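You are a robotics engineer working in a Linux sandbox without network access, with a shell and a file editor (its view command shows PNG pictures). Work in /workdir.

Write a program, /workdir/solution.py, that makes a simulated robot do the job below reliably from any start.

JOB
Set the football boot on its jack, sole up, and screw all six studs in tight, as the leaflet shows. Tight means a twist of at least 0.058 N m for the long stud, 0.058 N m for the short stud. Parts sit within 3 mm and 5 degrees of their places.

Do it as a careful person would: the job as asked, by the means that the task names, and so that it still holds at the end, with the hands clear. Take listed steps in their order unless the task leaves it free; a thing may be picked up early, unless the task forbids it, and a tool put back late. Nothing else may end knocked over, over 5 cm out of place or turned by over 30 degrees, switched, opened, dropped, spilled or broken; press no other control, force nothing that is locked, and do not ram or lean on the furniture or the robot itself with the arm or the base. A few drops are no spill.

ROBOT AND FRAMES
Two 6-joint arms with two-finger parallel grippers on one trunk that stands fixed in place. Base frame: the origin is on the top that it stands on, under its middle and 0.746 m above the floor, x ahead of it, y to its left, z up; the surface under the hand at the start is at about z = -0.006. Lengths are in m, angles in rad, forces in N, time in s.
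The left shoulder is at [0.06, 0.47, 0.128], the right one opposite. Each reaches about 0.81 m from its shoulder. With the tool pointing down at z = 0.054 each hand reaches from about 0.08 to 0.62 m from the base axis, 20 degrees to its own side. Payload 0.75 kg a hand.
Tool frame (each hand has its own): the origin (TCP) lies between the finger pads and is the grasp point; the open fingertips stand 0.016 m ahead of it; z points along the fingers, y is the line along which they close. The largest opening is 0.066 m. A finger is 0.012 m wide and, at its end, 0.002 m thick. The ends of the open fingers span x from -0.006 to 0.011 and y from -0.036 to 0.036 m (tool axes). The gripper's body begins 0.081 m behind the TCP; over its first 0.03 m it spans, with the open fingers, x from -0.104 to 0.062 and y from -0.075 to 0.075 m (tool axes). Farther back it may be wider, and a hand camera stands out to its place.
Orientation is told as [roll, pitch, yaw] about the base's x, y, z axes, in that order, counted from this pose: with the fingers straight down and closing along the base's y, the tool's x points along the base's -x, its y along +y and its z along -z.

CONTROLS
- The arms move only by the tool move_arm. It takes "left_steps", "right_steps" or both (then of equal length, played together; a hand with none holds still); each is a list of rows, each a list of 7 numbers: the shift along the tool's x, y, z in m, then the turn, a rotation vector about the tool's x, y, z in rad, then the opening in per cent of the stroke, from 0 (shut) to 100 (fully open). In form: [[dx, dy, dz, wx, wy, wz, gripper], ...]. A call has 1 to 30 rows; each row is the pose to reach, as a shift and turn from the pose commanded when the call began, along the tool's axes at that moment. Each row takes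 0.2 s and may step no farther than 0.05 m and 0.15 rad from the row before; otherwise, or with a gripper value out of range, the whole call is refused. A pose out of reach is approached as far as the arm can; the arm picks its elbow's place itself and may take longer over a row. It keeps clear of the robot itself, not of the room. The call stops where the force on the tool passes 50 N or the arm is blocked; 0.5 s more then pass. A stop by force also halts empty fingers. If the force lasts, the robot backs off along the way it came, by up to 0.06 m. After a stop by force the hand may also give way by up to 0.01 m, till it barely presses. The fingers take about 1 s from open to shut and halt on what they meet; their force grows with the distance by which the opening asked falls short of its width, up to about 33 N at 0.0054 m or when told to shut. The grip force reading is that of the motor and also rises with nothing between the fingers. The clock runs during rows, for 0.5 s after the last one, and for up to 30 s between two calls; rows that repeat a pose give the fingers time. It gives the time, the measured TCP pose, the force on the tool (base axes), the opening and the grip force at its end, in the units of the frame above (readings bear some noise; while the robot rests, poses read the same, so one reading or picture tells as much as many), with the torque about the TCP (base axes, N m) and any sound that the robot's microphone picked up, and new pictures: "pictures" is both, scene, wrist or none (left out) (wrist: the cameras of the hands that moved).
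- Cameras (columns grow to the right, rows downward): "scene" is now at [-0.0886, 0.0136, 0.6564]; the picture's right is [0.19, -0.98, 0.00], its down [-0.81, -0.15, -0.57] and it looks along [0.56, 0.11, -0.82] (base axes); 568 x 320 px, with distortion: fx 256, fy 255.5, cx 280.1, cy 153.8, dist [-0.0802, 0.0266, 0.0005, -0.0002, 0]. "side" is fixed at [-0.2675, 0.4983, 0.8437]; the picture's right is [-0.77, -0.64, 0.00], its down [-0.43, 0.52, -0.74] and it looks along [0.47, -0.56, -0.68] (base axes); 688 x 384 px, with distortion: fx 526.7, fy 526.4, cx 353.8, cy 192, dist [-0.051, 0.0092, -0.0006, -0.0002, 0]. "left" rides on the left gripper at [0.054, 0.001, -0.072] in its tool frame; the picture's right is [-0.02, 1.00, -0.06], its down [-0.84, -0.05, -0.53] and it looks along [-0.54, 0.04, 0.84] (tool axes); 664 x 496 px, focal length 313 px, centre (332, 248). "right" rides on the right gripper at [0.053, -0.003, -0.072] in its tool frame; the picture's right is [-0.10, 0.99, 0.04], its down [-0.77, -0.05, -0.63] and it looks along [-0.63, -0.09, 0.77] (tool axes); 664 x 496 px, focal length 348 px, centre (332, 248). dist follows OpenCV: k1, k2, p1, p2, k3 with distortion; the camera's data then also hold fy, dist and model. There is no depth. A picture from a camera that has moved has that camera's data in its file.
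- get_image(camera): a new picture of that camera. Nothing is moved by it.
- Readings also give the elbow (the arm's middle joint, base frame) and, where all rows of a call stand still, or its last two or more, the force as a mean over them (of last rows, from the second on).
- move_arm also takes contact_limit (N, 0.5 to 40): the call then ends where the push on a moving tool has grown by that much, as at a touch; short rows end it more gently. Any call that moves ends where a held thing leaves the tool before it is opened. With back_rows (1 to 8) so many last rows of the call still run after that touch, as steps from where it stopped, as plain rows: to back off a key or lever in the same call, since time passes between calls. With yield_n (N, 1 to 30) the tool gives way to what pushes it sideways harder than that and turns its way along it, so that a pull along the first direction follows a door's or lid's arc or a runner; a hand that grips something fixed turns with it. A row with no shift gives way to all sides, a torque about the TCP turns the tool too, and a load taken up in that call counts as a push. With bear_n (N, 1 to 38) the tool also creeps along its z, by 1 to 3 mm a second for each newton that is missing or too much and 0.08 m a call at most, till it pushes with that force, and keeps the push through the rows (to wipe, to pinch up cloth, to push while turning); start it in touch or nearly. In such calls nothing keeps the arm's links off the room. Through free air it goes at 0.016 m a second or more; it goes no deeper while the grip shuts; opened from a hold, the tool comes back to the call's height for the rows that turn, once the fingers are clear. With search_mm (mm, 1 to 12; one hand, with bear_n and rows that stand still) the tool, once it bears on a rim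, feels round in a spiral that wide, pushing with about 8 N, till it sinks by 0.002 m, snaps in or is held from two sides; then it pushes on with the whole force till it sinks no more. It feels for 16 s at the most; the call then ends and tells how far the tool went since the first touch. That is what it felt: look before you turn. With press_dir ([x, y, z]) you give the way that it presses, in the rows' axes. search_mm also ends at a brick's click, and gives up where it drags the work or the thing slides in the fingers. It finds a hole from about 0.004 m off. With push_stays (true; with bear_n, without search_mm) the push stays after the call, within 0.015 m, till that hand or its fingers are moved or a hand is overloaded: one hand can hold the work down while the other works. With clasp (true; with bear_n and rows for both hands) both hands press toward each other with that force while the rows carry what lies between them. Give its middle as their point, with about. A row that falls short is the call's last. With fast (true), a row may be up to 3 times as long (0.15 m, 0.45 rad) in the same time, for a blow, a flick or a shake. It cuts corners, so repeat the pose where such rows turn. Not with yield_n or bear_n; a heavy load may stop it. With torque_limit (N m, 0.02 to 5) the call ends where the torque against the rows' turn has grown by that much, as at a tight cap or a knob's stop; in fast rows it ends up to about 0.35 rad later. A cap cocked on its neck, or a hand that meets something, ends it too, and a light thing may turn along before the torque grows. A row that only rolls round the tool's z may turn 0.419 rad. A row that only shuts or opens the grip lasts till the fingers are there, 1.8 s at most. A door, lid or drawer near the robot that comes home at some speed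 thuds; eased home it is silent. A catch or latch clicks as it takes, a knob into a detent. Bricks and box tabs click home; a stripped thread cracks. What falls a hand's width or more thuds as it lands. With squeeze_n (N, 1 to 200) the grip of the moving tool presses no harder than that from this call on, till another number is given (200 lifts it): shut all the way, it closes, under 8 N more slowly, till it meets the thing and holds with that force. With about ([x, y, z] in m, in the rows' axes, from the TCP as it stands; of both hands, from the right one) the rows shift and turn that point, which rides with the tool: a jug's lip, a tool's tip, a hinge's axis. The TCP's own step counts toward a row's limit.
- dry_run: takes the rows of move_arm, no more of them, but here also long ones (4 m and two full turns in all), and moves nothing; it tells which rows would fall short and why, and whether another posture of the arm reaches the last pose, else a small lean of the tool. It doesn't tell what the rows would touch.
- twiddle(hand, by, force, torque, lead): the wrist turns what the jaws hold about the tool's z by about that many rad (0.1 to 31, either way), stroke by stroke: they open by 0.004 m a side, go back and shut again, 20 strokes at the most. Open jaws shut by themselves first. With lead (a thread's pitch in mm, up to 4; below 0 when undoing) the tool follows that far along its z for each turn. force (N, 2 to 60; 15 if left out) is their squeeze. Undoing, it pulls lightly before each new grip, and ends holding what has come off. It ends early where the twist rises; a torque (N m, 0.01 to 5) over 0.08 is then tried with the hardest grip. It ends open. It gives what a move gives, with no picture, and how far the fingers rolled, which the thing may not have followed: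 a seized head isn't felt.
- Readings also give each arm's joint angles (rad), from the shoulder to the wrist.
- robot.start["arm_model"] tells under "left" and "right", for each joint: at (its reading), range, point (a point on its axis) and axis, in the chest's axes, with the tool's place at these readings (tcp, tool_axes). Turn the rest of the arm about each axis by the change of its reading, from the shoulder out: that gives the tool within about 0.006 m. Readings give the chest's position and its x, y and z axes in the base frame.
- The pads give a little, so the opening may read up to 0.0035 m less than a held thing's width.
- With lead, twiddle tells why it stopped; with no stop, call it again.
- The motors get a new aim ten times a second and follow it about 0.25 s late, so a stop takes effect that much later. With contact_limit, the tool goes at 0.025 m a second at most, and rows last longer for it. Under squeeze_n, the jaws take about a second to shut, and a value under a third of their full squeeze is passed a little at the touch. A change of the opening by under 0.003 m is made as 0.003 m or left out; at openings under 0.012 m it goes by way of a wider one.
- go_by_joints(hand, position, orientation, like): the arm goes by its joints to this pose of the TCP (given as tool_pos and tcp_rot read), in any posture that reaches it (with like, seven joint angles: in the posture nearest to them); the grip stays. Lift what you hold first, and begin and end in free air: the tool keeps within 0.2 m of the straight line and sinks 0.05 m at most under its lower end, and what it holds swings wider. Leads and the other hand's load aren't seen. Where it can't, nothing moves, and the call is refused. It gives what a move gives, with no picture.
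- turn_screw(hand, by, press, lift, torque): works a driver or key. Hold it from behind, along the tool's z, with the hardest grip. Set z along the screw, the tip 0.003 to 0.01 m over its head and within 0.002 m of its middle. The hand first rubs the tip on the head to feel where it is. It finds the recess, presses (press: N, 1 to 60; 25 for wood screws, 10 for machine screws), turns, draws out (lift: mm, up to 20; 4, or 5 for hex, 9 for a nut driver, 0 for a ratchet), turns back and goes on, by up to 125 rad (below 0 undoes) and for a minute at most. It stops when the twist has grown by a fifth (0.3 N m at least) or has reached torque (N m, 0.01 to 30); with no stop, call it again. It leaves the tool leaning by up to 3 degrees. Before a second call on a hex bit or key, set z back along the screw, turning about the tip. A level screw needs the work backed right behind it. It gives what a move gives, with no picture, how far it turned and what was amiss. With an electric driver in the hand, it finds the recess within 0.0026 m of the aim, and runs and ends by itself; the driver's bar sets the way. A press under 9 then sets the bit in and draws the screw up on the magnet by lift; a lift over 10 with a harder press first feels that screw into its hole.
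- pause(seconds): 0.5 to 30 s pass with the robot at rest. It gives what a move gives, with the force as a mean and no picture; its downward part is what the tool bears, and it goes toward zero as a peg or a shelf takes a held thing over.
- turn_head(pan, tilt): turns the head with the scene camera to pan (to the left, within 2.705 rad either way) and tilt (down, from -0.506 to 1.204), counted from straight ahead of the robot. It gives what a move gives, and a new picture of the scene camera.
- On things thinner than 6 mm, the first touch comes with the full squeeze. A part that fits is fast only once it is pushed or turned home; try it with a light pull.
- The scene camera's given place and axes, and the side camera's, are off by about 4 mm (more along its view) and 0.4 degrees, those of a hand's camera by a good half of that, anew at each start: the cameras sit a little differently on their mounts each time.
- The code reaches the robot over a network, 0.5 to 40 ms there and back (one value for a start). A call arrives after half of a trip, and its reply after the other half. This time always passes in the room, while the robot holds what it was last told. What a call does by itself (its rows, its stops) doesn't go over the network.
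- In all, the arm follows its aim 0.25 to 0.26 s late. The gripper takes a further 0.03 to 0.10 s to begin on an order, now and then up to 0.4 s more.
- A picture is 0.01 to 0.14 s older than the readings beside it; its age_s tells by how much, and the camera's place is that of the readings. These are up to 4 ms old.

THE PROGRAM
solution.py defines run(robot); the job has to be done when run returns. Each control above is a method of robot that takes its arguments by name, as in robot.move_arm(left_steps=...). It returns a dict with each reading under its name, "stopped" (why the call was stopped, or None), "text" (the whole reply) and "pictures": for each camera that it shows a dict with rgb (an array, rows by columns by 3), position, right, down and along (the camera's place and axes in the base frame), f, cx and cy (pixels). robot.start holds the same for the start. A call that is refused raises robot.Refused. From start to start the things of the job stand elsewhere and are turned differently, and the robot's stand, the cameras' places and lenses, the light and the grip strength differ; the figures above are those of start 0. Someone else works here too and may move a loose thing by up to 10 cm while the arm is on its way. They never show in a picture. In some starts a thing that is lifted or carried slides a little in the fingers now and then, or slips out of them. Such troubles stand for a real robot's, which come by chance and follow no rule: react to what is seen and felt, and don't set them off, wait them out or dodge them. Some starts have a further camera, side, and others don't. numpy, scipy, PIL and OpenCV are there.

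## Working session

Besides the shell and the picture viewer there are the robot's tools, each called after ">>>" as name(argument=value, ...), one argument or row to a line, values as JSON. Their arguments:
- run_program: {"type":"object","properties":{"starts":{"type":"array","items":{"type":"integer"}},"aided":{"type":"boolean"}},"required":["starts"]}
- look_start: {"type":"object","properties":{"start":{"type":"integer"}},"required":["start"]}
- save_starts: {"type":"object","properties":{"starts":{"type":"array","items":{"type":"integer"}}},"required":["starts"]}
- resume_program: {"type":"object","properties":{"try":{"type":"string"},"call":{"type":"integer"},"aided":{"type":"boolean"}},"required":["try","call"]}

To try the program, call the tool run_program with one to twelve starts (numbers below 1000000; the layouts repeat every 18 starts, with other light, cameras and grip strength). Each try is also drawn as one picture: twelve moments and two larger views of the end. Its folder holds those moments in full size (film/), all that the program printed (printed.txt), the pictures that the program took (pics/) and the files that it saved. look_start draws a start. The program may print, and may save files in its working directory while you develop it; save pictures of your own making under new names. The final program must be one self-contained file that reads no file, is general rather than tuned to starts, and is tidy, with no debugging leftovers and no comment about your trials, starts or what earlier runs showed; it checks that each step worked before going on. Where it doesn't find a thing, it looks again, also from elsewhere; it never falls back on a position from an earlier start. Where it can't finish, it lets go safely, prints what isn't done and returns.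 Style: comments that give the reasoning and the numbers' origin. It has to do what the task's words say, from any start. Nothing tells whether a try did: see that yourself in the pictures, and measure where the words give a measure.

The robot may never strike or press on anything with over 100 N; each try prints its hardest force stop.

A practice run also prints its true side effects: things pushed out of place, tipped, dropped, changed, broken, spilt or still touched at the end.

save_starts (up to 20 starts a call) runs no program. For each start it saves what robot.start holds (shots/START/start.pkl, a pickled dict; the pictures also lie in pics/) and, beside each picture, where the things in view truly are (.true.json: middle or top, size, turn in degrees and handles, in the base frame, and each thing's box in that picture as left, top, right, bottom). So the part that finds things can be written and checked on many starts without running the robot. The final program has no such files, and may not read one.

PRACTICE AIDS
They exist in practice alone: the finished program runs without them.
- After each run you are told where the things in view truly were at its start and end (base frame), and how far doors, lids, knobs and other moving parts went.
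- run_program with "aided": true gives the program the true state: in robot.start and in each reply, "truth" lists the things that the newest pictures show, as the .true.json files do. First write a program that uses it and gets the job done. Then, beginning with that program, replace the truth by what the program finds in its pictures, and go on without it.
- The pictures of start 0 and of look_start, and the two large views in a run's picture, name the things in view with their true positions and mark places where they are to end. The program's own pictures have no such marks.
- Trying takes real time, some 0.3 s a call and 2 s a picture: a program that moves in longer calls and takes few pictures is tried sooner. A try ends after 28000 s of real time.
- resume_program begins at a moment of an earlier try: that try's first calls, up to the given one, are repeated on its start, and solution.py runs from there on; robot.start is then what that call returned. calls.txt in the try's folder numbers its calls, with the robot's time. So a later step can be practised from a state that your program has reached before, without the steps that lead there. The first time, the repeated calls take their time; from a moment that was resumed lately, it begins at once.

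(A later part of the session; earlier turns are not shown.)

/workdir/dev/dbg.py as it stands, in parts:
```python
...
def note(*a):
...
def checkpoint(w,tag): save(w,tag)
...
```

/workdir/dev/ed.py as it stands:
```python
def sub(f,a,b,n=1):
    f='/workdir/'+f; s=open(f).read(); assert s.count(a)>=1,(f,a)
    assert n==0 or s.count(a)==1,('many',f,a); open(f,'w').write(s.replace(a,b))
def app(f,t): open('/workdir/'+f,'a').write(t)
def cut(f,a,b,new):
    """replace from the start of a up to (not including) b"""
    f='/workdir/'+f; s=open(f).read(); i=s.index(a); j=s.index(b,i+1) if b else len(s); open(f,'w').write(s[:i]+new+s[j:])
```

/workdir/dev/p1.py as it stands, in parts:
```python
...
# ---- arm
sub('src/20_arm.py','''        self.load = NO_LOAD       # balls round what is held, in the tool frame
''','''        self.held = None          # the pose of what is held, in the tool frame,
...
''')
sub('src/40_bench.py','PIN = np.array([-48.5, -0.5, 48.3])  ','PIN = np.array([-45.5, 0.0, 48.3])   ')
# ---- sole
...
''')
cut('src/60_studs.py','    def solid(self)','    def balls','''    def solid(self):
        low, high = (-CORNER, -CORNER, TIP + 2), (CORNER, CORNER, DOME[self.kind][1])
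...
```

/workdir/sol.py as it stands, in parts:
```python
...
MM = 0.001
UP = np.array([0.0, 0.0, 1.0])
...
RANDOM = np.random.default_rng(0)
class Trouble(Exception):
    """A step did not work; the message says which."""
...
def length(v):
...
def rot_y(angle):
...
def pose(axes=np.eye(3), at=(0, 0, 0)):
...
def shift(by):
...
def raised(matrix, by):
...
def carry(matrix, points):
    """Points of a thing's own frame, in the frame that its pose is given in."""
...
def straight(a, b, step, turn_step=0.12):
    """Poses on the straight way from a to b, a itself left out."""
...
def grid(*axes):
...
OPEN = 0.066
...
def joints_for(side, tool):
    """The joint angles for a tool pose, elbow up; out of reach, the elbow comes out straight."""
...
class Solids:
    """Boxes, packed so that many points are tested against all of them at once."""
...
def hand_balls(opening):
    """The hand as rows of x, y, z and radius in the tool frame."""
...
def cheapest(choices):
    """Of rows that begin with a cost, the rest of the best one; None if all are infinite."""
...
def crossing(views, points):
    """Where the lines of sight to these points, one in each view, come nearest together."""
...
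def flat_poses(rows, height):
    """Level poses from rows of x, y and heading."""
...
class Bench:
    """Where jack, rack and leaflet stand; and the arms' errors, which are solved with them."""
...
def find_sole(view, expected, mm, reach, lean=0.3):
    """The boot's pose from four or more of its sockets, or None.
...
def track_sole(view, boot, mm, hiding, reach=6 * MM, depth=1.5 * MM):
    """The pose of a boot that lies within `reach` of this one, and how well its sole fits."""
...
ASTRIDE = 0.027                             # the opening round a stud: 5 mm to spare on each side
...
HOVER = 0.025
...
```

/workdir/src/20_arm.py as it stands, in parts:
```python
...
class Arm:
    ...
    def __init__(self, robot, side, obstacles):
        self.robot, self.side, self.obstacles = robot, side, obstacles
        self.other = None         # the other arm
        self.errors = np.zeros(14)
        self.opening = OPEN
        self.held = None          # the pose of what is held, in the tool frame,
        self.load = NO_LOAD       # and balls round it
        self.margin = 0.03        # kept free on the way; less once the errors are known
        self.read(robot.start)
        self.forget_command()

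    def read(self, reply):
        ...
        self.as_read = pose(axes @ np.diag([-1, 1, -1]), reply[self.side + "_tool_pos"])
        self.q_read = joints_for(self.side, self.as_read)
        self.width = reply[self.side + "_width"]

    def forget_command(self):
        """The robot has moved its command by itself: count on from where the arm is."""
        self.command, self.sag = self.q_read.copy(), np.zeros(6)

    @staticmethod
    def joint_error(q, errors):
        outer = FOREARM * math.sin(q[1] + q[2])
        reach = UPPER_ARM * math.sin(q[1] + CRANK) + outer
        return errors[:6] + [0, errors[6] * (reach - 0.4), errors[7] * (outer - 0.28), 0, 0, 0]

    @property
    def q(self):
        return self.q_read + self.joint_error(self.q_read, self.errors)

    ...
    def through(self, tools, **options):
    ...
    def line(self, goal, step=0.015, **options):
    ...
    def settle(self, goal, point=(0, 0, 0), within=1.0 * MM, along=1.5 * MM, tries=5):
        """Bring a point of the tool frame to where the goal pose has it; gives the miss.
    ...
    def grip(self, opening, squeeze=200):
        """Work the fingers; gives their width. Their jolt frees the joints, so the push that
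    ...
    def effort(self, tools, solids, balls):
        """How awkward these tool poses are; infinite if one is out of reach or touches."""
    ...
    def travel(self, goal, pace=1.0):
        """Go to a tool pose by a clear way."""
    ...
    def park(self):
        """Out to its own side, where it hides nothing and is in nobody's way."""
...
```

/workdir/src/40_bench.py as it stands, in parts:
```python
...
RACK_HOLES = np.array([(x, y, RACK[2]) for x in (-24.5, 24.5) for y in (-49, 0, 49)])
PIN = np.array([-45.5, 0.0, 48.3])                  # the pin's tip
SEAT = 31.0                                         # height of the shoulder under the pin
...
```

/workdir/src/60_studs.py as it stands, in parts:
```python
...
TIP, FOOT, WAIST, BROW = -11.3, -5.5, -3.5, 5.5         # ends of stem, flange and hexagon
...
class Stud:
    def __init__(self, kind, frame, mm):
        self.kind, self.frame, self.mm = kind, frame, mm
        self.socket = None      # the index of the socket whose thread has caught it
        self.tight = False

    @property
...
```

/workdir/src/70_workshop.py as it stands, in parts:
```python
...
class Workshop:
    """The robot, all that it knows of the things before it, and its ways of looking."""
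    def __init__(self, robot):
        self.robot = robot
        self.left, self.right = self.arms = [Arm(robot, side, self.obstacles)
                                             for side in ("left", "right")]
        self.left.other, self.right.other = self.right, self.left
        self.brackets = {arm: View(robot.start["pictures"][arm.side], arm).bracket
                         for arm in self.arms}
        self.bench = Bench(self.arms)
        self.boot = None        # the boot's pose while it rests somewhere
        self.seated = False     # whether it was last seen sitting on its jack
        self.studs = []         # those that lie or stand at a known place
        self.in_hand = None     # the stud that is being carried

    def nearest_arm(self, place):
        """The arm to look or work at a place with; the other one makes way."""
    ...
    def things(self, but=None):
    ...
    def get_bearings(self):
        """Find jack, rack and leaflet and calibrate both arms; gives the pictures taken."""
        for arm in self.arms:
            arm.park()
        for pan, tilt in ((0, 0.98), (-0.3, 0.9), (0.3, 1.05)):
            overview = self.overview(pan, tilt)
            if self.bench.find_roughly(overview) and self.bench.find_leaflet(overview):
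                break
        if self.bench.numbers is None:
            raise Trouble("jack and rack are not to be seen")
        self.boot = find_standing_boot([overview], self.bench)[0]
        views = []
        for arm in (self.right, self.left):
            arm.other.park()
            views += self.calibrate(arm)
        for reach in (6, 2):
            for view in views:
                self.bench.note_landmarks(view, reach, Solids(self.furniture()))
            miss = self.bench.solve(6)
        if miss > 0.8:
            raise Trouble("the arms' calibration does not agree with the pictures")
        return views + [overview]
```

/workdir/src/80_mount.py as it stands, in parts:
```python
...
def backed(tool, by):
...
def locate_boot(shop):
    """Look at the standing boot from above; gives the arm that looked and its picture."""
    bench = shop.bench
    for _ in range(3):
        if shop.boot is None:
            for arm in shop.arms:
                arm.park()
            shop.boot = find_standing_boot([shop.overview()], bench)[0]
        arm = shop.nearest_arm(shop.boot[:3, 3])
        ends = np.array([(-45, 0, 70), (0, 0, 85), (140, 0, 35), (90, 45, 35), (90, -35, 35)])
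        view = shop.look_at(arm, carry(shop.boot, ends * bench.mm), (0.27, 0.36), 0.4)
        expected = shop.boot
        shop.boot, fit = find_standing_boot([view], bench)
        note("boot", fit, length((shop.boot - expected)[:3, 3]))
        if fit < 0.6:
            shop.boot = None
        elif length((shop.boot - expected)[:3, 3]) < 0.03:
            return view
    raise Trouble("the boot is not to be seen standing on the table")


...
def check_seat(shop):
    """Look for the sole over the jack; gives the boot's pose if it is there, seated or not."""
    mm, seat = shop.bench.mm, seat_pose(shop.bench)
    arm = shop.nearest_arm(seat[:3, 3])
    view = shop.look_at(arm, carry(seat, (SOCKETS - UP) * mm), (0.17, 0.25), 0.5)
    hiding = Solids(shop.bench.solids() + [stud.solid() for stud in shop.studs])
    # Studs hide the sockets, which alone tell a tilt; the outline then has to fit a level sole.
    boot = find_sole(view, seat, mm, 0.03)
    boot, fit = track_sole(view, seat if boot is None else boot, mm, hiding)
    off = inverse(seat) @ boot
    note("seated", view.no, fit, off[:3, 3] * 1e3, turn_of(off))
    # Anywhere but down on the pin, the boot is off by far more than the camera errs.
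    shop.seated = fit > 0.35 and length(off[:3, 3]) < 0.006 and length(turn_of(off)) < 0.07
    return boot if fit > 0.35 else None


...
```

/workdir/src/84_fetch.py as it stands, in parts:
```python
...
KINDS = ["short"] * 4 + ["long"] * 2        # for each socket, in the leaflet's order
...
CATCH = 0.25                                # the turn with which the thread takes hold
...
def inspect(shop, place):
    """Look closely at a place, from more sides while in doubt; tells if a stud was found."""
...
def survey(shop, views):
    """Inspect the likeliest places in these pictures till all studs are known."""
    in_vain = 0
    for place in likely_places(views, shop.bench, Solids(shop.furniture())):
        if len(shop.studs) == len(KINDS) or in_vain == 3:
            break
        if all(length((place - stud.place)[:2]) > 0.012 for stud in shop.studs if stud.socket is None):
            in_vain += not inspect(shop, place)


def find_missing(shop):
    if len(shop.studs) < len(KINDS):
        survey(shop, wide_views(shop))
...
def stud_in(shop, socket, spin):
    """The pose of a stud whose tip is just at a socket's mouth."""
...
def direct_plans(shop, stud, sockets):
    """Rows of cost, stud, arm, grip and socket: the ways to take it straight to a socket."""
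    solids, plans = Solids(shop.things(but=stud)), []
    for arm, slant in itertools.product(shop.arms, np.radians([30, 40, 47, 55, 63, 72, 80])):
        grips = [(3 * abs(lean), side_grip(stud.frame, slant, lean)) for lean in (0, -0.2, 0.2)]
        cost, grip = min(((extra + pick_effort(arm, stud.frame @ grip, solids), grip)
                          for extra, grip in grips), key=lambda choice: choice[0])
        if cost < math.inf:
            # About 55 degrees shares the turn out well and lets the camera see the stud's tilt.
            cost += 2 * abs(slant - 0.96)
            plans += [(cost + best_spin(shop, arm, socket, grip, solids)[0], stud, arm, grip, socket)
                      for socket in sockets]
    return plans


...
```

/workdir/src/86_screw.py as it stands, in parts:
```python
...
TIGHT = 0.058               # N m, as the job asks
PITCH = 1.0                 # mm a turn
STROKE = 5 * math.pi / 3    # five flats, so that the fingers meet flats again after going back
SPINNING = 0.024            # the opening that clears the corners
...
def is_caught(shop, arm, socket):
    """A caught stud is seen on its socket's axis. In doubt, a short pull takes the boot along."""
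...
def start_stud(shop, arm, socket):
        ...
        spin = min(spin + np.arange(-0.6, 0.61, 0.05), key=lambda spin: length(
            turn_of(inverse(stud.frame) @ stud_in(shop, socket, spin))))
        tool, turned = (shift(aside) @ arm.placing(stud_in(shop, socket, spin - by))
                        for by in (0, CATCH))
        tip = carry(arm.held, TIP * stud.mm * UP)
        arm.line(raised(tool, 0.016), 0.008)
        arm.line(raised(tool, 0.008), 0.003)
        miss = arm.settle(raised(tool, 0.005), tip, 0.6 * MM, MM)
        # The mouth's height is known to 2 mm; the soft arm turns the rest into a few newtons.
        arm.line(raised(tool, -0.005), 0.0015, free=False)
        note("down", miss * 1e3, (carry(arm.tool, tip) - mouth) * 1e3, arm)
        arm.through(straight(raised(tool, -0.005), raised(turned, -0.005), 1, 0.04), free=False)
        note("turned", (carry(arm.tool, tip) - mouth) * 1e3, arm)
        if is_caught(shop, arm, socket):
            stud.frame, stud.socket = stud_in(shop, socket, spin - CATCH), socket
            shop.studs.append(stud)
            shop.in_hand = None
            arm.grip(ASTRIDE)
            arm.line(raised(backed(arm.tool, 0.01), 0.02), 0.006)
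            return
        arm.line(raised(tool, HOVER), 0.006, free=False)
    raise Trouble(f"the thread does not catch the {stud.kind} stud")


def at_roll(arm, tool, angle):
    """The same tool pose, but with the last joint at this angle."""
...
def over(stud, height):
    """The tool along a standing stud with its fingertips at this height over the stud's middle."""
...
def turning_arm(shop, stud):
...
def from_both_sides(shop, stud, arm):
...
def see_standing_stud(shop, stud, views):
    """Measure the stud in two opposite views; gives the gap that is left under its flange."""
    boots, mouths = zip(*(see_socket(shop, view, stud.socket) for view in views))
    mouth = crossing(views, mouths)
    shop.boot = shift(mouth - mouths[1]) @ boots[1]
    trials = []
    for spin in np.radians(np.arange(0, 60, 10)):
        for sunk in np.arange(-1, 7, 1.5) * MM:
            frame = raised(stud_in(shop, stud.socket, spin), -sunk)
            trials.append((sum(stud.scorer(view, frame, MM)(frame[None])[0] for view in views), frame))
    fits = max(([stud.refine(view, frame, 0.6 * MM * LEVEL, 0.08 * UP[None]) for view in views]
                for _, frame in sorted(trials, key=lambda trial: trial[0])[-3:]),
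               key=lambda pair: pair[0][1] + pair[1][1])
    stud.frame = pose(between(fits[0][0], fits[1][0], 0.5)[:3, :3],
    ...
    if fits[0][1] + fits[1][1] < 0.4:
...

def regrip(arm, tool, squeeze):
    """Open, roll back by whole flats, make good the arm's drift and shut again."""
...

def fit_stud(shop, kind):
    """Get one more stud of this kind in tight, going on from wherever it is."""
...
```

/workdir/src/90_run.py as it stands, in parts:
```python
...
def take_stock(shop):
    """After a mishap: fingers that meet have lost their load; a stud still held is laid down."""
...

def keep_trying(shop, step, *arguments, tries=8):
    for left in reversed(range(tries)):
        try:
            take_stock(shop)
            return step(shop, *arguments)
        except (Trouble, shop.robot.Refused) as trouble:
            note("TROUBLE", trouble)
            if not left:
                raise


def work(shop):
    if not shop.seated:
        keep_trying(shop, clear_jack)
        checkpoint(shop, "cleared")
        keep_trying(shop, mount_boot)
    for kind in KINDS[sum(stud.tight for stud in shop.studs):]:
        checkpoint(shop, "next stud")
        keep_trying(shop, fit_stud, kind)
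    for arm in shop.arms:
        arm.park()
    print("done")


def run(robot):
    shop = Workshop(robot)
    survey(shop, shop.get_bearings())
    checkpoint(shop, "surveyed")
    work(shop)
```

```bash
cd /workdir/dev && python3 t29.py 026 | cut -c1-200; grep -h "readings" ../runs/026_start*/log.txt | cut -c10-80 | head -70 | paste - - -
```

```text
0 45:10+-2<15 7:10+-2<13 43:12+-2<16 57:12+-2<16 23:16+-6<28 20:10+-2<14
      13.8/11 13.8/9 13.8/19 14.5/50 | 13.8/9 13.8/15 13.8/22 14.3/45 | 13.8/4 13.8/17 13.8/23 14.1/59 | 13.8/12 13.8/14 13.8/15 13.9/46
1 40:9+-2<13 25:13+-2<17 40:12+-2<16 51:9+-2<13 38:9+-2<14
      13.0/8 13.0/14 13.0/15 13.2/36 | 13.0/16 13.0/16 13.0/22 13.8/45 | 13.1/15 13.1/16 13.1/24 13.5/41 | 13.0/10 13.0/11 13.0/15 13.2/49
2 58:13+-7<29 27:12+-2<15 38:14+-6<25 57:15+-4<23
      13.3/26 13.3/22 13.3/28 13.7/41 | 13.3/13 13.3/18 13.3/18 14.4/36 | 13.3/17 13.3/21 13.3/27 14.0/25 | 13.3/18 13.3/22 13.3/28 13.7/44
24 63:13+-2<19 39:8+-2<14 61:13+-2<17 34:10+-2<15 82:13+-2<17
      13.0/12 13.0/16 13.0/14 13.2/34 | 13.0/11 13.0/14 13.0/28 14.0/26 | 13.0/9 13.0/15 13.0/17 13.2/40 | 13.0/9 13.0/23 13.2/26 14.0/39
3 15:13+-3<17 42:12+-2<16 43:13+-2<17 39:13+-2<19 31:12+-2<16 39:12+-2<17
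      13.3/12 13.3/15 13.3/18 13.5/41 | 13.3/14 13.3/14 13.3/19 13.9/42 | 13.3/8 13.3/19 13.3/21 13.5/39 | 13.3/14 13.3/14 13.3/21 13.7/45
32 46:10+-2<17 50:9+-2<13 6:10+-3<15 42:10+-2<14 26:9+-2<14 36:9+-2<14
      13.8/7 13.8/12 13.8/16 13.8/32 | 13.8/8 13.8/14 13.8/12 14.2/44 | 13.8/4 13.8/7 13.8/15 13.9/36 | 13.8/11 13.8/13 13.8/15 14.6/43
4 38:8+-1<11 43:9+-2<15 4:7+-2<8 39:9+-2<11 1:5+-0<5
      14.1/7 14.1/11 14.1/14 14.1/38 | 14.1/9 14.1/12 14.1/16 14.1/36 | 14.1/11 14.1/10 14.1/13 14.8/37 | 14.4/8 14.4/12 14.4/14 14.8/36
5 48:10+-3<17 31:11+-2<15 47:11+-2<16 37:12+-3<17 30:11+-3<17
      14.2/7 14.2/10 14.2/16 14.4/39 | 14.1/8 14.1/10 14.1/15 14.7/39 | 14.2/18 14.5/23 14.4/35 | 14.1/12 14.1/15 14.2/26 14.8/34
9 48:11+-3<17 44:10+-2<15 49:10+-3<16 54:10+-3<17 50:11+-3<16 24:10+-2<14
      13.5/12 13.5/14 13.5/14 14.3/28 | 13.5/9 13.5/15 13.5/27 14.6/26 | 13.5/8 13.5/12 13.5/14 13.8/32 | 13.5/10 13.5/11 13.5/15 14.6/31
   readings [0.5  0.44 0.39 0.41] 0.094	   readings [0.45 0.47 0.37 0.41] 0.115	   readings [0.59 0.54 0.47 0.43] 0.125
   readings [0.46 0.29 0.37 0.36] 0.118	   readings [0.41 0.39 0.35 0.36] 0.159	   readings [0.41 0.37 0.34 0.36] 0.096
   readings [0.36 0.32 0.37 0.33] 0.092	   readings [0.45 0.43 0.42 0.41] 0.137	   readings [0.41 0.43 0.39 0.45] 0.122
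   readings [0.49 0.34 0.32 0.27] 0.092	   readings [0.37 0.35 0.33 0.32] 0.093	   readings [0.41 0.45 0.41 0.41] 0.116
   readings [0.36 0.38 0.41 0.41] 0.117	   readings [0.25 0.3  0.3  0.31] 0.142	   readings [0.44 0.38 0.4  0.32] 0.150
   readings [0.34 0.23 0.27 0.33] 0.131	   readings [0.26 0.35 0.28 0.31] 0.086	   readings [0.4  0.37 0.35 0.41] 0.129
   readings [0.39 0.33 0.3  0.3 ] 0.100	   readings [0.08 0.06 0.08 0.11] 0.135	   readings [0.17 0.15 0.18 0.15] 0.119
   readings [0.31 0.29 0.32 0.32] 0.135	   readings [0.15 0.16 0.17 0.2 ] 0.150	   readings [0.31 0.24 0.28 0.26] 0.176
   readings [0.1  0.18 0.19 0.15] 0.150	   readings [0.3  0.26 0.21 0.25] 0.150	   readings [0.12 0.13 0.14 0.1 ] 0.151
   readings [0.1  0.12 0.13 0.14] 0.150	   readings [0.17 0.12 0.12 0.06] 0.150	   readings [0.15 0.16 0.16 0.1 ] 0.145
   readings [0.14 0.14 0.11 0.17] 0.139	   readings [0.1  0.14 0.1  0.14] 0.145	   readings [0.11 0.1  0.09 0.12] 0.140
   readings [0.15 0.15 0.11 0.05] 0.139	   readings [0.14 0.14 0.15 0.13] 0.139	   readings [0.2  0.13 0.13 0.22] 0.134
   readings [0.22 0.2  0.17 0.17] 0.139	   readings [0.23 0.17 0.23 0.22] 0.139	   readings [0.29 0.27 0.27 0.22] 0.140
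   readings [0.41 0.25 0.21 0.31] 0.139	   readings [0.42 0.4  0.45 0.36] 0.120	   readings [0.39 0.35 0.38 0.32] 0.130
   readings [0.45 0.37 0.4  0.44] 0.130	   readings [0.37 0.33 0.3  0.29] 0.120	   readings [0.4  0.37 0.34 0.38] 0.119
   readings [0.32 0.27 0.33 0.33] 0.104	   readings [0.44 0.42 0.46 0.34] 0.088	   readings [0.36 0.37 0.31 0.31] 0.086
   readings [0.43 0.35 0.39 0.42] 0.102	   readings [0.36 0.34 0.39 0.34] 0.099	   readings [0.31 0.3  0.3  0.34] 0.094
   readings [0.38 0.37 0.37 0.41] 0.085	   readings [0.36 0.39 0.38 0.42] 0.086	   readings [0.37 0.36 0.4  0.35] 0.090
   readings [0.36 0.39 0.38 0.38] 0.090	   readings [0.32 0.33 0.28 0.28] 0.108	   readings [0.36 0.38 0.37 0.36] 0.131
   readings [0.39 0.4  0.38 0.36] 0.101	   readings [0.39 0.34 0.31 0.34] 0.109	   readings [0.35 0.31 0.28 0.34] 0.150
   readings [0.34 0.3  0.31 0.3 ] 0.106	   readings [0.31 0.29 0.27 0.25] 0.237	   readings [0.14 0.24 0.19 0.22] 0.246
   readings [0.31 0.26 0.26 0.08] 0.237	   readings [0.33 0.29 0.3  0.32] 0.167	   readings [0.37 0.38 0.4  0.35] 0.120
   readings [0.35 0.35 0.31 0.32] 0.111	   readings [0.29 0.27 0.23 0.27] 0.111	   readings [0.26 0.29 0.33 0.32] 0.101
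   readings [0.32 0.38 0.34 0.33] 0.113		
```

```bash
cd /workdir; grep -c "readings" runs/026_start*/log.txt | paste -s; awk '/checkpoint.*started/{n++} n==6' runs/026_start24/log.txt | grep -v "socket\|   !" | cut -c10-150 | sed 's/ \+/ /g' | awk '{if($1=="step") printf "%s/%d ",$3,$4*100; else print "\n"$0}' | grep -v '^$' | head -50
```

```text
runs/026_start0/log.txt:6	runs/026_start1/log.txt:5	runs/026_start2/log.txt:4	runs/026_start24/log.txt:24	runs/026_start29/log.txt:0	runs/026_start3/log.txt:6	runs/026_start32/log.txt:6	runs/026_start4/log.txt:6	runs/026_start5/log.txt:10	runs/026_start7/log.txt:0	runs/026_start8/log.txt:0	runs/026_start9/log.txt:6
 checkpoint 861 started
 standing 78 0.313 0.303 [-0.96 0.24 5.76] gap 0.583 -0.308 est y121 t0 | truth ('long ', [0.269, 0.106, 0.102], 10.0, 0)
 regrip [-0.28 -0.18 0.06] [-0.02 -0.04 -0.36] w14.6 g18 F[ 2. -2.1 3.3] T[-0.08 0. 0.01] sag[ -5. -14. 5. -15. -3. -14.]
14.6/12 13.5/8 
 readings [0.08 0.06 0.08 0.11] 0.135
13.2/17 
 readings [0.17 0.15 0.18 0.15] 0.119
13.2/31 
 readings [0.31 0.29 0.32 0.32] 0.135
 standing 80 0.329 0.278 [0.08 0.11 5.14] gap -0.039 0.135 est y79 t0 | truth ('long ', [0.269, 0.106, 0.102], -19.0, 0)
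 TIGHT long 4 0.175
 checkpoint 890 next stud
 plan left 5 slant 55.000
 pick 82 left long 0.693 [-1.38 1.2 -1.19] 0.802 est y92 t89 | truth ('long ', [0.189, 0.12, -0.002], 96.0, 90)
 gripped [-2.1 -1.21 -0.09] 0.014
 in hand 83 0.262 0.344 [ 3.09 1.39 -0.63] [-0.01 0. 0.27] est y-34 t1 | truth ('long ', [0.313, 0.112, 0.141], 40.0, 2)
 down [ 0.32 -0.02 0.93] [ 0.06 -0.58 -2.47] w13.8 g33 F[ 0.9 -0.7 6.3] T[ 0.23 0.22 -0.04] sag[ 1. -22. 25. -23. -17. -3.]
 turned [-0.02 -1.15 -2.79] w12.7 g34 F[-9.2 6.5 4.4] T[0.19 0.1 0.16] sag[ 1. -22. 25. -23. -17. -3.]
 in hand 84 0.288 0.289 [ 0.46 -0.71 0.37] [ 0.12 0.01 -0.15] est y-59 t0 | truth ('long ', [0.302, 0.103, 0.107], 10.0, 0)
 caught? [-1.69 0.89 -4.58]
 in hand 85 0.313 0.321 [-0.4 -0.18 0.07] [-0.08 -0.02 0. ] est y-59 t0 | truth ('long ', [0.301, 0.102, 0.108], 10.0, 0)
 pulled 2.472 [-0.43 -0.31 0.3 ]
```

```bash
cd /workdir; cat > dev/stud.sh <<'E'
#!/bin/bash
# stud.sh run n [lines]: log of the n-th started stud
awk -v k=$2 '/checkpoint.*started/{n++} n==k' /workdir/runs/$1/log.txt | grep -v "socket\|   !" | cut -c10-170 | sed 's/ \+/ /g; s/ sag.*//' | awk '{if($1=="step") printf "%s/%d ",$3,$4*100; else print "\n"$0}' | grep -v '^$' | head -${3:-40}
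E
chmod +x dev/stud.sh; dev/stud.sh 026_start24 7 60
```

```text
 checkpoint 918 started
 standing 86 0.442 0.217 [ 0.5 -0.12 12.37] gap 7.190 -0.209 est y93 t0 | truth ('long ', [0.301, 0.102, 0.107], 9.0, 0)
 regrip [ 0.12 -0.21 1.38] [ 0.71 1.02 -1.38] w13.8 g6 F[ 3.6 -5.2 4.6] T[0.13 0.12 0.01]
 regrip [-0.4 -0.76 0.19] [ 0.6 0.32 -0.19] w13.8 g3 F[ 1.6 -3.3 1.1] T[0.05 0.12 0.08]
 regrip [ 0.62 -0.55 0.89] [-1.1 0.63 -0.89] w13.5 g9 F[ 0.1 -1.8 -1. ] T[0.11 0.09 0.03]
 regrip [ 0.66 -0.35 -0.22] [-0.51 0.23 0.32] w13.8 g4 F[ 0.9 -3.5 -0.3] T[0.04 0.05 0.12]
 regrip [-0.83 0.17 -0.32] [ 0.39 -1.17 -0.07] w14.3 g0 F[ 2.2 -4.4 0.2] T[-0.03 -0.03 0.12]
 regrip [ 0.43 -0.33 -0.52] [-1.11 -0.17 0.22] w13.8 g5 F[ 0. -2.9 0.4] T[ 0. -0.05 0.13]
 regrip [ 0.65 -0.75 0.29] [-0.7 0.73 -0.29] w13.8 g4 F[ 0.7 -2.2 0.8] T[0.04 0.04 0.17]
 TROUBLE the fingers came off a stud while turning it
```

```bash
cd /workdir; dev/stud.sh 026_start24 8 40; dev/stud.sh 026_start24 9 40; grep -h "standing" runs/026_start*/log.txt | sed 's/.*gap //' | awk '{printf "%.1f ",$1}'
```

```text
 checkpoint 963 started
 standing 88 0.309 0.196 [-0.17 -0.58 4.58] gap -0.597 0.098 est y104 t0 | truth ('long ', [0.301, 0.103, 0.102], 180.0, 0)
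 regrip [-0.23 0.19 -0.47] [-0.29 -0.07 0.37] w14.3 g18 F[ 0.8 -0.9 1.2] T[-0.08 -0.1 0.05]
13.2/15 
 readings [0.15 0.16 0.17 0.2 ] 0.150
13.5/31 
 readings [0.31 0.24 0.28 0.26] 0.176
14.0/22 
 TROUBLE the fingers came off a stud while turning it
 checkpoint 983 started
 standing 90 0.223 0.209 [-0.2 -0.2 4.18] gap -0.997 0.053 est y103 t0 | truth ('long ', [0.3, 0.103, 0.102], 178.0, 0)
 regrip [-0.74 0.84 0.21] [ 0.35 -0.02 -0.32] w14.3 g17 F[ 1.2 -1.3 1.3] T[-0.04 -0.12 -0.05]
13.0/10 
 readings [0.1 0.18 0.19 0.15] 0.150
13.2/30 
 readings [0.3 0.26 0.21 0.25] 0.150
6.7/12 
 readings [0.12 0.13 0.14 0.1 ] 0.151
0.8/10 
 readings [0.1 0.12 0.13 0.14] 0.150
0.0/17 
 readings [0.17 0.12 0.12 0.06] 0.150
0.0/15 
 readings [0.15 0.16 0.16 0.1 ] 0.145
0.0/14 
 readings [0.14 0.14 0.11 0.17] 0.139
0.0/10 
 readings [0.1 0.14 0.1 0.14] 0.145
0.0/11 
 readings [0.11 0.1 0.09 0.12] 0.140
0.0/15 
 readings [0.15 0.15 0.11 0.05] 0.139
0.0/14 
 readings [0.14 0.14 0.15 0.13] 0.139
0.0/20 
 readings [0.2 0.13 0.13 0.22] 0.134
0.0/22 
 readings [0.22 0.2 0.17 0.17] 0.139
0.0/23 
 readings [0.23 0.17 0.23 0.22] 0.139
0.0/28 
 readings [0.29 0.27 0.27 0.22] 0.140
 standing 92 0.378 0.201 [-1.49 -0.61 4.21] gap -0.966 0.401 est y104 t0 | truth ('long ', [0.3, 0.102, 0.102], -179.0, 0)
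 TIGHT long 5 0.122
5.8 -0.9 7.2 0.5 5.9 -1.0 5.4 -1.0 6.6 0.6 6.8 -0.1 5.0 -0.7 5.5 0.1 5.0 -0.1 4.6 -0.8 5.1 0.9 4.5 -1.0 5.5 -0.1 5.2 -1.2 4.5 -1.4 3.9 -1.7 4.7 -0.4 4.0 -1.6 4.9 -0.5 3.3 0.6 -0.0 7.2 -0.6 -1.0 -1.0 5.7 -0.9 4.8 -0.7 4.9 -0.6 4.9 -0.6 5.2 -0.0 4.9 -0.4 5.4 -0.7 5.6 -0.0 6.7 -0.1 5.4 -0.5 6.0 0.5 5.6 -0.0 4.2 -0.7 4.0 -0.6 5.4 0.4 4.2 -0.4 5.6 0.1 5.6 0.9 3.9 -1.0 4.5 -0.0 5.8 0.7 0.6 4.0 1.4 1.8 -0.5 1.8 -0.2 0.2 -0.3 4.3 0.6 4.6 -0.3 5.9 3.7 4.2 227.0 3.5 239.0 3.7 250.0 3.6 5.5 -1.2 5.8 -0.7 5.5 -1.1 5.3 0.3 5.5 -0.0 6.4 0.4 
```

```bash
cd /workdir; for n in 1 3 4; do dev/stud.sh 026_start2 $n 40 | grep -v "g[0-9] \|g1[0-2] " | sed -n '2,/TIGHT/p' | cut -c1-330; done; dev/stud.sh 026_start0 5 40 | grep -v "g[0-9] \|g1[0-2] " | sed -n '2,/TIGHT/p' | cut -c1-330
```

```text
 standing 35 0.505 0.535 [ 0.31 -0.12 9.8 ] gap 4.461 -0.017 est y123 t0 | truth ('short', [0.253, -0.058, 0.113], 153.0, 0)
 regrip [-0.06 0.31 -0.02] [-0.4 -0.6 0.18] w13.3 g20 F[0.2 1.8 0.6] T[-0.13 0.14 0.09]
13.3/5 13.3/12 13.3/5 13.3/11 13.3/8 13.3/11 13.3/7 13.3/4 13.3/12 13.3/13 13.3/8 13.3/5 13.3/12 13.3/15 13.3/28 13.3/20 13.3/26 13.3/26 13.3/28 13.3/23 
 regrip [ 0.22 1.16 -0.91] [-1.25 1.11 0.89] w13.3 g20 F[0.2 1.8 0.2] T[-0.22 -0.01 -0.02]
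13.3/6 13.3/8 13.3/10 13.3/9 13.3/7 13.3/9 13.3/9 13.3/11 13.3/7 13.3/10 13.3/7 13.3/7 13.3/6 13.3/12 13.3/9 13.3/7 13.3/7 13.3/10 13.3/5 13.3/12 13.3/7 13.3/7 13.3/16 13.3/5 
 regrip [-0.23 0.62 0.53] [-0.7 -0.75 -0.36] w13.3 g20 F[0.7 2.5 0.2] T[-0.03 0.12 0.03]
13.3/14 13.3/18 13.3/19 13.3/21 13.3/20 13.3/18 13.3/20 13.3/22 13.3/19 13.3/16 13.3/24 13.3/15 13.3/18 13.3/21 13.3/26 13.3/22 13.3/28 13.7/41 
 readings [0.41 0.45 0.41 0.41] 0.116
 standing 37 0.542 0.507 [0.23 0.01 4.3 ] gap -1.042 0.002 est y111 t0 | truth ('short', [0.249, -0.058, 0.107], -159.0, 0)
 TIGHT short 1 0.305
 standing 49 0.510 0.513 [ 0.4 -0.02 10.53] gap 5.193 -0.006 est y114 t0 | truth ('short', [0.212, -0.049, 0.113], -36.0, 0)
 regrip [ 0.28 0.48 -0.39] [-0.35 -0.45 0.36] w13.3 g18 F[3.2 6.9 4. ] T[-0.18 0. 0.06]
13.3/9 13.3/9 13.3/5 13.3/10 13.3/14 13.3/16 13.3/20 13.3/24 13.3/22 13.3/25 13.3/21 13.3/20 13.3/17 13.7/20 13.7/20 13.7/18 13.3/18 13.3/19 13.3/19 13.3/18 13.3/16 
 regrip [ 0.59 0.26 -0.79] [-0.25 -0.53 0.89] w13.3 g19 F[-0.3 1.3 0.2] T[-0.11 0.01 0.03]
13.3/7 13.3/6 13.3/10 13.3/11 13.3/14 13.3/9 13.3/8 13.3/7 13.3/10 13.3/8 13.3/7 13.3/10 13.3/11 13.3/11 13.3/9 13.3/8 13.3/12 13.3/17 13.3/21 
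 regrip [-0.32 -0.44 0.25] [ 0.42 -0.09 -0.04] w13.3 g18 F[1.2 0.8 0.1] T[0.02 0.06 0.1 ]
13.3/27 14.0/25 
 readings [0.25 0.3 0.3 0.31] 0.142
 standing 51 0.536 0.459 [0.09 0.06 4.09] gap -1.245 0.017 est y98 t0 | truth ('short', [0.21, -0.048, 0.107], 9.0, 0)
 TIGHT short 0 0.148
 standing 58 0.536 0.516 [-0.08 -0.08 9.83] gap 4.495 0.002 est y108 t0 | truth ('short', [0.225, -0.007, 0.113], 138.0, 0)
 regrip [-0.16 -0.16 0.75] [ 0.03 0.1 -0.64] w13.7 g17 F[ 0.1 -0.3 -0.4] T[ 0.17 -0.01 0.09]
13.7/14 13.3/18 13.3/15 13.3/12 13.3/12 13.3/18 13.3/14 13.3/17 13.3/20 13.3/13 13.3/14 13.3/19 13.3/17 13.3/22 13.3/15 13.3/19 13.3/18 13.3/23 13.3/16 13.3/11 13.3/15 13.3/12 
 regrip [ 0.51 -0.66 0.7 ] [ 0.7 1.11 -0.92] w13.3 g20 F[ 0.9 0.2 -0.5] T[ 0.11 0.08 -0.02]
13.3/12 13.3/16 13.3/12 13.3/17 13.3/14 13.3/17 13.3/19 13.3/18 13.3/13 13.3/15 13.3/20 13.3/14 13.3/17 13.3/19 13.3/20 13.3/21 13.3/18 13.3/20 13.3/15 13.3/15 13.3/15 13.3/14 13.3/13 13.3/13 
 regrip [-0.25 -0.9 0.84] [ 0.62 0.79 -0.67] w13.3 g19 F[-0.1 -4.2 0.4] T[0.16 0.01 0.02]
13.3/7 13.3/6 13.3/11 13.3/8 13.3/6 13.3/12 13.3/14 13.3/17 13.3/13 13.3/19 13.3/17 13.3/18 13.3/22 13.3/28 13.7/44 
 readings [0.44 0.38 0.4 0.32] 0.150
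 standing 60 0.488 0.524 [-0.11 0.05 3.9 ] gap -1.437 -0.027 est y99 t0 | truth ('short', [0.225, -0.007, 0.108], -170.0, 0)
 TIGHT short 2 0.234
 standing 84 0.351 0.358 [ 0.21 -0.15 12.05] gap 6.563 0.511 est y136 t0 | truth ('long ', [0.27, 0.053, 0.118], -180.0, 0)
 regrip [-0.08 -0.48 1.15] [ 0.2 -1.05 -1.19] w13.9 g19 F[ 1.1 -1.9 1.1] T[-0.18 0.03 -0.07]
13.8/9 13.8/6 13.8/10 13.8/9 13.8/11 13.8/11 13.8/15 13.8/20 13.7/24 13.8/23 13.8/28 13.8/19 13.8/19 13.7/21 13.7/21 13.7/22 13.7/21 13.7/20 13.8/14 13.8/18 13.8/16 13.8/14 
 regrip [-0.86 -0.83 -0.34] [0.69 0.35 0.31] w13.9 g18 F[-0.9 0.5 0.9] T[-0.03 -0.06 0.09]
13.9/6 13.9/10 13.9/16 13.9/14 13.9/41 
 readings [0.41 0.39 0.35 0.36] 0.159
 standing 86 0.348 0.312 [-0.48 0.55 6.07] gap 0.580 -0.330 est y117 t0 | truth ('long ', [0.271, 0.052, 0.112], -56.0, 0)
 TIGHT long 5 0.221
```

```bash
cd /workdir; grep -h "  ! " runs/02[0-6]_start*/log.txt | sed 's/.*! //; s/[-0-9.]\+/N/g' | cut -c1-130 | sort | uniq -c | sort -rn | head -20; grep -l "left the\|slipp\|thud" runs/0*/log.txt runs/0*/calls.txt; ls runs/026_start24 | grep -v "^v[0-9]\|^cp"
```

```text
     16 move_arm ['the right tool went since the first touch: [N, N, N]']
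      6 move_arm ['the right tool went since the first touch: [N, N, N]', 'stopped in row N (right hand): it sank and bears again, or is h
      5 move_arm ['stopped in row N (right hand): the held thing left the tool; the commanded pose is now the measured one'] ('right', [N,
      3 move_arm ['stopped in row N (left hand): the held thing left the tool; the commanded pose is now the measured one'] ('left', [N, N
      2 move_arm ['stopped in row N (left hand): the force on the tool passed its limit at N N (the readings are from after the stop); the
      2 move_arm ['heard: thud']
      1 move_arm ['stopped in row N (right hand): the force on the tool passed its limit at N N (the readings are from after the stop); th
runs/016_start0/log.txt
runs/018_start0/log.txt
runs/020_start0/log.txt
runs/020_start2/log.txt
runs/026_start24/log.txt
runs/026_start5/log.txt
calls.txt
film
film.png
log.txt
pics
printed.txt
solution.py
state.pkl
```

```bash
cd /workdir && cat > /tmp/e.py <<'E'
import sys; sys.path.insert(0,'/workdir/dev')
from ed import *
sub('src/40_bench.py','PIN = np.array([-45.5, 0.0, 48.3])','PIN = np.array([-46.7, 0.5, 48.3])')
sub('src/60_studs.py','''        self.tight = False
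''','''        self.turns = 0.0        # made since then
        self.tight = False
''')
sub('src/20_arm.py','''        self.read(robot.start)
        self.forget_command()
''','''        self.free_twists = [0.13] * 5       # read while rolling freely; at first, the usual value
        self.read(robot.start)
        self.forget_command()
''')
f='src/86_screw.py'
sub(f,'''    mouth = crossing(views, mouths)
    shop.boot = shift(mouth - mouths[1]) @ boots[1]
''','''    mouth = np.mean(mouths, 0)
    shop.boot = shift(mouth - mouths[1]) @ boots[1]
    for view, seen in zip(views, mouths):       # so that the cameras' errors cancel
        view.camera = shift(mouth - seen) @ view.camera
''')
cut(f,'def regrip(','def fit_stud(','''def check_hold(arm):
    # The hexagon reads 13 to 16.5 mm between the pads, the boss under it 17.4 and more.
    if arm.reply["stopped"] or not 0.012 < arm.width < 0.0172:
        raise Trouble("the fingers have no hold on the standing stud")


def regrip(arm, tool, squeeze):
    """Open, roll back by whole flats, make good the arm's drift and shut again."""
    if not arm.opening:
        arm.grip(SPINNING)
        arm.roll(-math.floor((arm.q[5] + STROKE / 2 + 0.1) / (math.pi / 3)) * math.pi / 3)
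    miss = arm.settle(at_roll(arm, tool, arm.q[5]), 0.012 * UP, 1.2 * MM, MM, 3)
    arm.grip(0, squeeze)
    note("regrip", miss * 1e3, (arm.tool - tool)[:3, 3] * 1e3, arm)
    check_hold(arm)


def turn_stud(stud, arm, by):
    """Turn it on by this angle; gives the twist that is read at the end."""
    stud.turns += by / (2 * math.pi)
    arm.roll(by)
    check_hold(arm)
    return arm.twist()


def run_down(stud, arm, tool, turns):
    """Spin a stud in by whole strokes, with a light grip."""
    goal = stud.turns + turns
    while stud.turns < goal - 0.1:
        regrip(arm, tool, 10)
        turn_stud(stud, arm, min(2 * math.pi * (goal - stud.turns), STROKE / 2 - arm.q[5]))


def pull_tight(stud, arm, tool):
    """Turn in small steps till the stud has stopped and holds the twist that is asked.

    The twist counts from that of the free steps, which is the joint's friction. Fingertips that
    rub on the boss add up to 0.18 N m more. But only a stud that has stopped prises the fingers
    apart, which takes 0.14 N m at the least: 20 N on corners that are 7 mm off line.
    """
    for _ in range(6):
        regrip(arm, tool, 20)
        narrowest, stiff = arm.width, False
        while arm.q[5] < STROKE / 2 - 0.2:
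            friction = np.median(arm.free_twists)
            # Half a radian past the stop, the fingers would walk off the hexagon.
            twist = turn_stud(stud, arm, 0.06 if stiff else 0.2) - friction
            note("  step", int(stiff), "%.1f %.2f" % (arm.width * 1e3, arm.twist()))
            narrowest = min(narrowest, arm.width)
            needed = TIGHT if arm.width > narrowest + 0.45 * MM else TIGHT + 0.18
            if twist > needed:
                # One reading is good to 0.025 N m only.
                twist = np.mean([turn_stud(stud, arm, 0.01) for _ in range(3)]) - friction
                note("  readings", twist, needed, friction, stud.turns)
                if twist > needed + 0.03:
                    return
            stiff = twist > 0.08 or needed == TIGHT
            arm.free_twists += [] if stiff else [twist + friction]
    raise Trouble(f"a {stud.kind} stud turns without getting tight")


def tighten(shop, stud):
    arm = turning_arm(shop, stud)
    gap = see_standing_stud(shop, stud, from_both_sides(shop, stud, arm))
    # The fingertips stay 3 mm over the boss, and the hexagon sinks between them.
    tool = over(stud, FOOT * stud.mm - gap + 3 * MM)
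    roll = (joints_for(arm.side, tool)[5] + STROKE / 2) % (math.pi / 3) - STROKE / 2
    tool = at_roll(arm, tool, roll)
    arm.opening = SPINNING
    arm.roll(roll - arm.q[5])
    arm.settle(raised(tool, gap + 0.02), 0.012 * UP, along=4 * MM)
    arm.line(raised(tool, 0.002), 0.005)
    # Whole strokes must end short of the seat. The gap may read a millimetre too wide, but all
    # studs of a set take the same number of turns, to within a third of one.
    turns = [other.turns - stud.turns - 0.5 for other in shop.studs if other.tight]
    try:
        run_down(stud, arm, tool, min(turns + [gap / stud.mm / PITCH - (0.6 if turns else 1.5)]))
        pull_tight(stud, arm, tool)
    finally:
        arm.grip(ASTRIDE)
        arm.line(raised(arm.tool, HOVER), 0.006)
    gap = see_standing_stud(shop, stud, from_both_sides(shop, stud, arm))
    if gap > 1.6 * MM:
        raise Trouble(f"a {stud.kind} stud binds {gap / MM:.1f} mm above its seat")
    stud.tight = True
    note("TIGHT", stud.kind, stud.socket, stud.turns)


''')
E
python3 /tmp/e.py && ./build.sh dev/dbg.py
```

```text
(no output)
```

```bash
cd /workdir && cat > /tmp/e.py <<'E'
import sys; sys.path.insert(0,'/workdir/dev')
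from ed import *
f='src/86_screw.py'
cut(f,'''        # The mouth's height is known to 2 mm;''','''    raise Trouble(f"the thread does not catch''','''        caught = True       # in doubt, let go: a caught stud would lift the boot off its jack
        try:
            # The mouth's height is known to 2 mm; the soft arm turns the rest into a few newtons.
            arm.line(raised(tool, -0.005), 0.0015, free=False)
            note("down", miss * 1e3, (carry(arm.tool, tip) - mouth) * 1e3, arm)
            arm.through(straight(raised(tool, -0.005), raised(turned, -0.005), 1, 0.04), free=False)
            caught = is_caught(shop, arm, socket)
        finally:
            if caught:
                stud.frame, stud.socket = stud_in(shop, socket, spin - CATCH), socket
                shop.studs.append(stud)
                shop.in_hand = None
                arm.grip(ASTRIDE)
                arm.line(raised(backed(arm.tool, 0.01), 0.02), 0.006)
        if caught:
            return
        arm.through(straight(arm.tool, tool, 1, 0.04), free=False)
        arm.line(raised(tool, HOVER), 0.006, free=False)
''')
f='src/80_mount.py'
sub(f,'''    boot = find_sole(view, seat, mm, 0.03)
    boot, fit = track_sole(view, seat if boot is None else boot, mm, hiding)
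''','''    boot, fit = max((track_sole(view, guess, mm, hiding)
                     for guess in (seat, find_sole(view, seat, mm, 0.03)) if guess is not None),
                    key=lambda result: result[1])
''')
sub(f,'gives the arm that looked and its picture','gives the picture')
f='src/70_workshop.py'
sub(f,'''        self.in_hand = None     # the stud that is being carried
''','''        self.in_hand = None     # the stud that is being carried
        self.setbacks = 0       # failed tries at the present step
''')
sub(f,'''        for arm in self.arms:
            arm.park()
        for pan, tilt in''','''        for arm in self.arms:
            arm.park()
            arm.forget_errors()
        self.bench = Bench(self.arms)
        for pan, tilt in''')
f='src/20_arm.py'
sub(f,'''        self.errors = np.zeros(14)
''','')
sub(f,'''        self.margin = 0.03        # kept free on the way; less once the errors are known
''','')
sub(f,'''        self.read(robot.start)
        self.forget_command()
''','''        self.read(robot.start)
        self.forget_command()
        self.forget_errors()
''')
sub(f,'''    @staticmethod
    def joint_error(''','''    def forget_errors(self):
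        """Till they are known, the margin that is kept free on the way has to cover them."""
        self.errors, self.margin = np.zeros(14), 0.03

    @staticmethod
    def joint_error(''')
f='src/84_fetch.py'
sub(f,'''            in_vain += not inspect(shop, place)
''','''            try:
                in_vain += not inspect(shop, place)
            except Trouble:         # where no hand gets to, no stud is of use
                in_vain += 1
''')
sub(f,'in_vain == 3:','in_vain == 3 + shop.setbacks:')
sub(f,'''            cost += 2 * abs(slant - 0.96)
''','''            # After a setback, chance has a say, so that a way that failed is not just repeated.
            cost += 2 * abs(slant - 0.96) + 0.3 * shop.setbacks * RANDOM.uniform()
''')
f='src/90_run.py'
cut(f,'def keep_trying(',None,'''def keep_trying(shop, step, *arguments, tries=8):
    for count in range(tries):
        shop.setbacks = count
        try:
            take_stock(shop)
            return step(shop, *arguments)
        except (Trouble, shop.robot.Refused) as trouble:
            note("TROUBLE", trouble)
            reason = trouble
    raise Trouble(reason)


def work(shop):
    if not shop.seated:
        keep_trying(shop, clear_jack)
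        checkpoint(shop, "cleared")
        keep_trying(shop, mount_boot)
    for kind in KINDS[sum(stud.tight for stud in shop.studs):]:
        checkpoint(shop, "next stud")
        keep_trying(shop, fit_stud, kind)
    keep_trying(shop, mount_boot)       # a last look that the work has not shifted it


def withdraw(shop, arm):
    """Set down on the table what the hand may still hold, and take it out of the way."""
    if arm.held is not None:
        solids, balls = Solids(shop.things()), np.vstack([hand_balls(OPEN), arm.load])
        height = shop.bench.table + np.max(balls[:, 2] + balls[:, 3]) + MM
        rows = grid(np.arange(0.1, 0.45, 0.04), np.arange(-0.5, 0.5, 0.04), range(6)).reshape(-1, 3)
        choice = cheapest((length(tool - arm.tool) + arm.effort([tool, raised(tool, 0.05)], solids, balls),
                           tool) for tool in flat_poses(rows, height) @ pose(rot_y(math.pi)))
        if choice is None:
            raise Trouble("there is no free place on the table")
        arm.travel(raised(choice[0], 0.05))
        arm.line(choice[0], 0.005, free=False)
        arm.grip(OPEN)
        arm.line(raised(arm.tool, 0.08))
    arm.park()


def run(robot):
    shop = Workshop(robot)
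    try:
        survey(shop, keep_trying(shop, Workshop.get_bearings, tries=3))
        checkpoint(shop, "surveyed")
        work(shop)
        print("Done: the boot sits on its jack and all six studs are tight.")
    except Trouble as trouble:
        print(f"Not done, because {trouble}: the boot is {'' if shop.seated else 'not '}on its jack, "
              f"and {len(KINDS) - sum(stud.tight for stud in shop.studs)} studs are not tight.")
    for arm in sorted(shop.arms, key=lambda arm: arm.held is not None):
        try:
            keep_trying(shop, withdraw, arm, tries=3)
        except Trouble as trouble:
            print(f"The {arm.side} hand is not clear, because {trouble}.")
''')
E
python3 /tmp/e.py && ./build.sh dev/dbg.py
```

```text
(no output)
```

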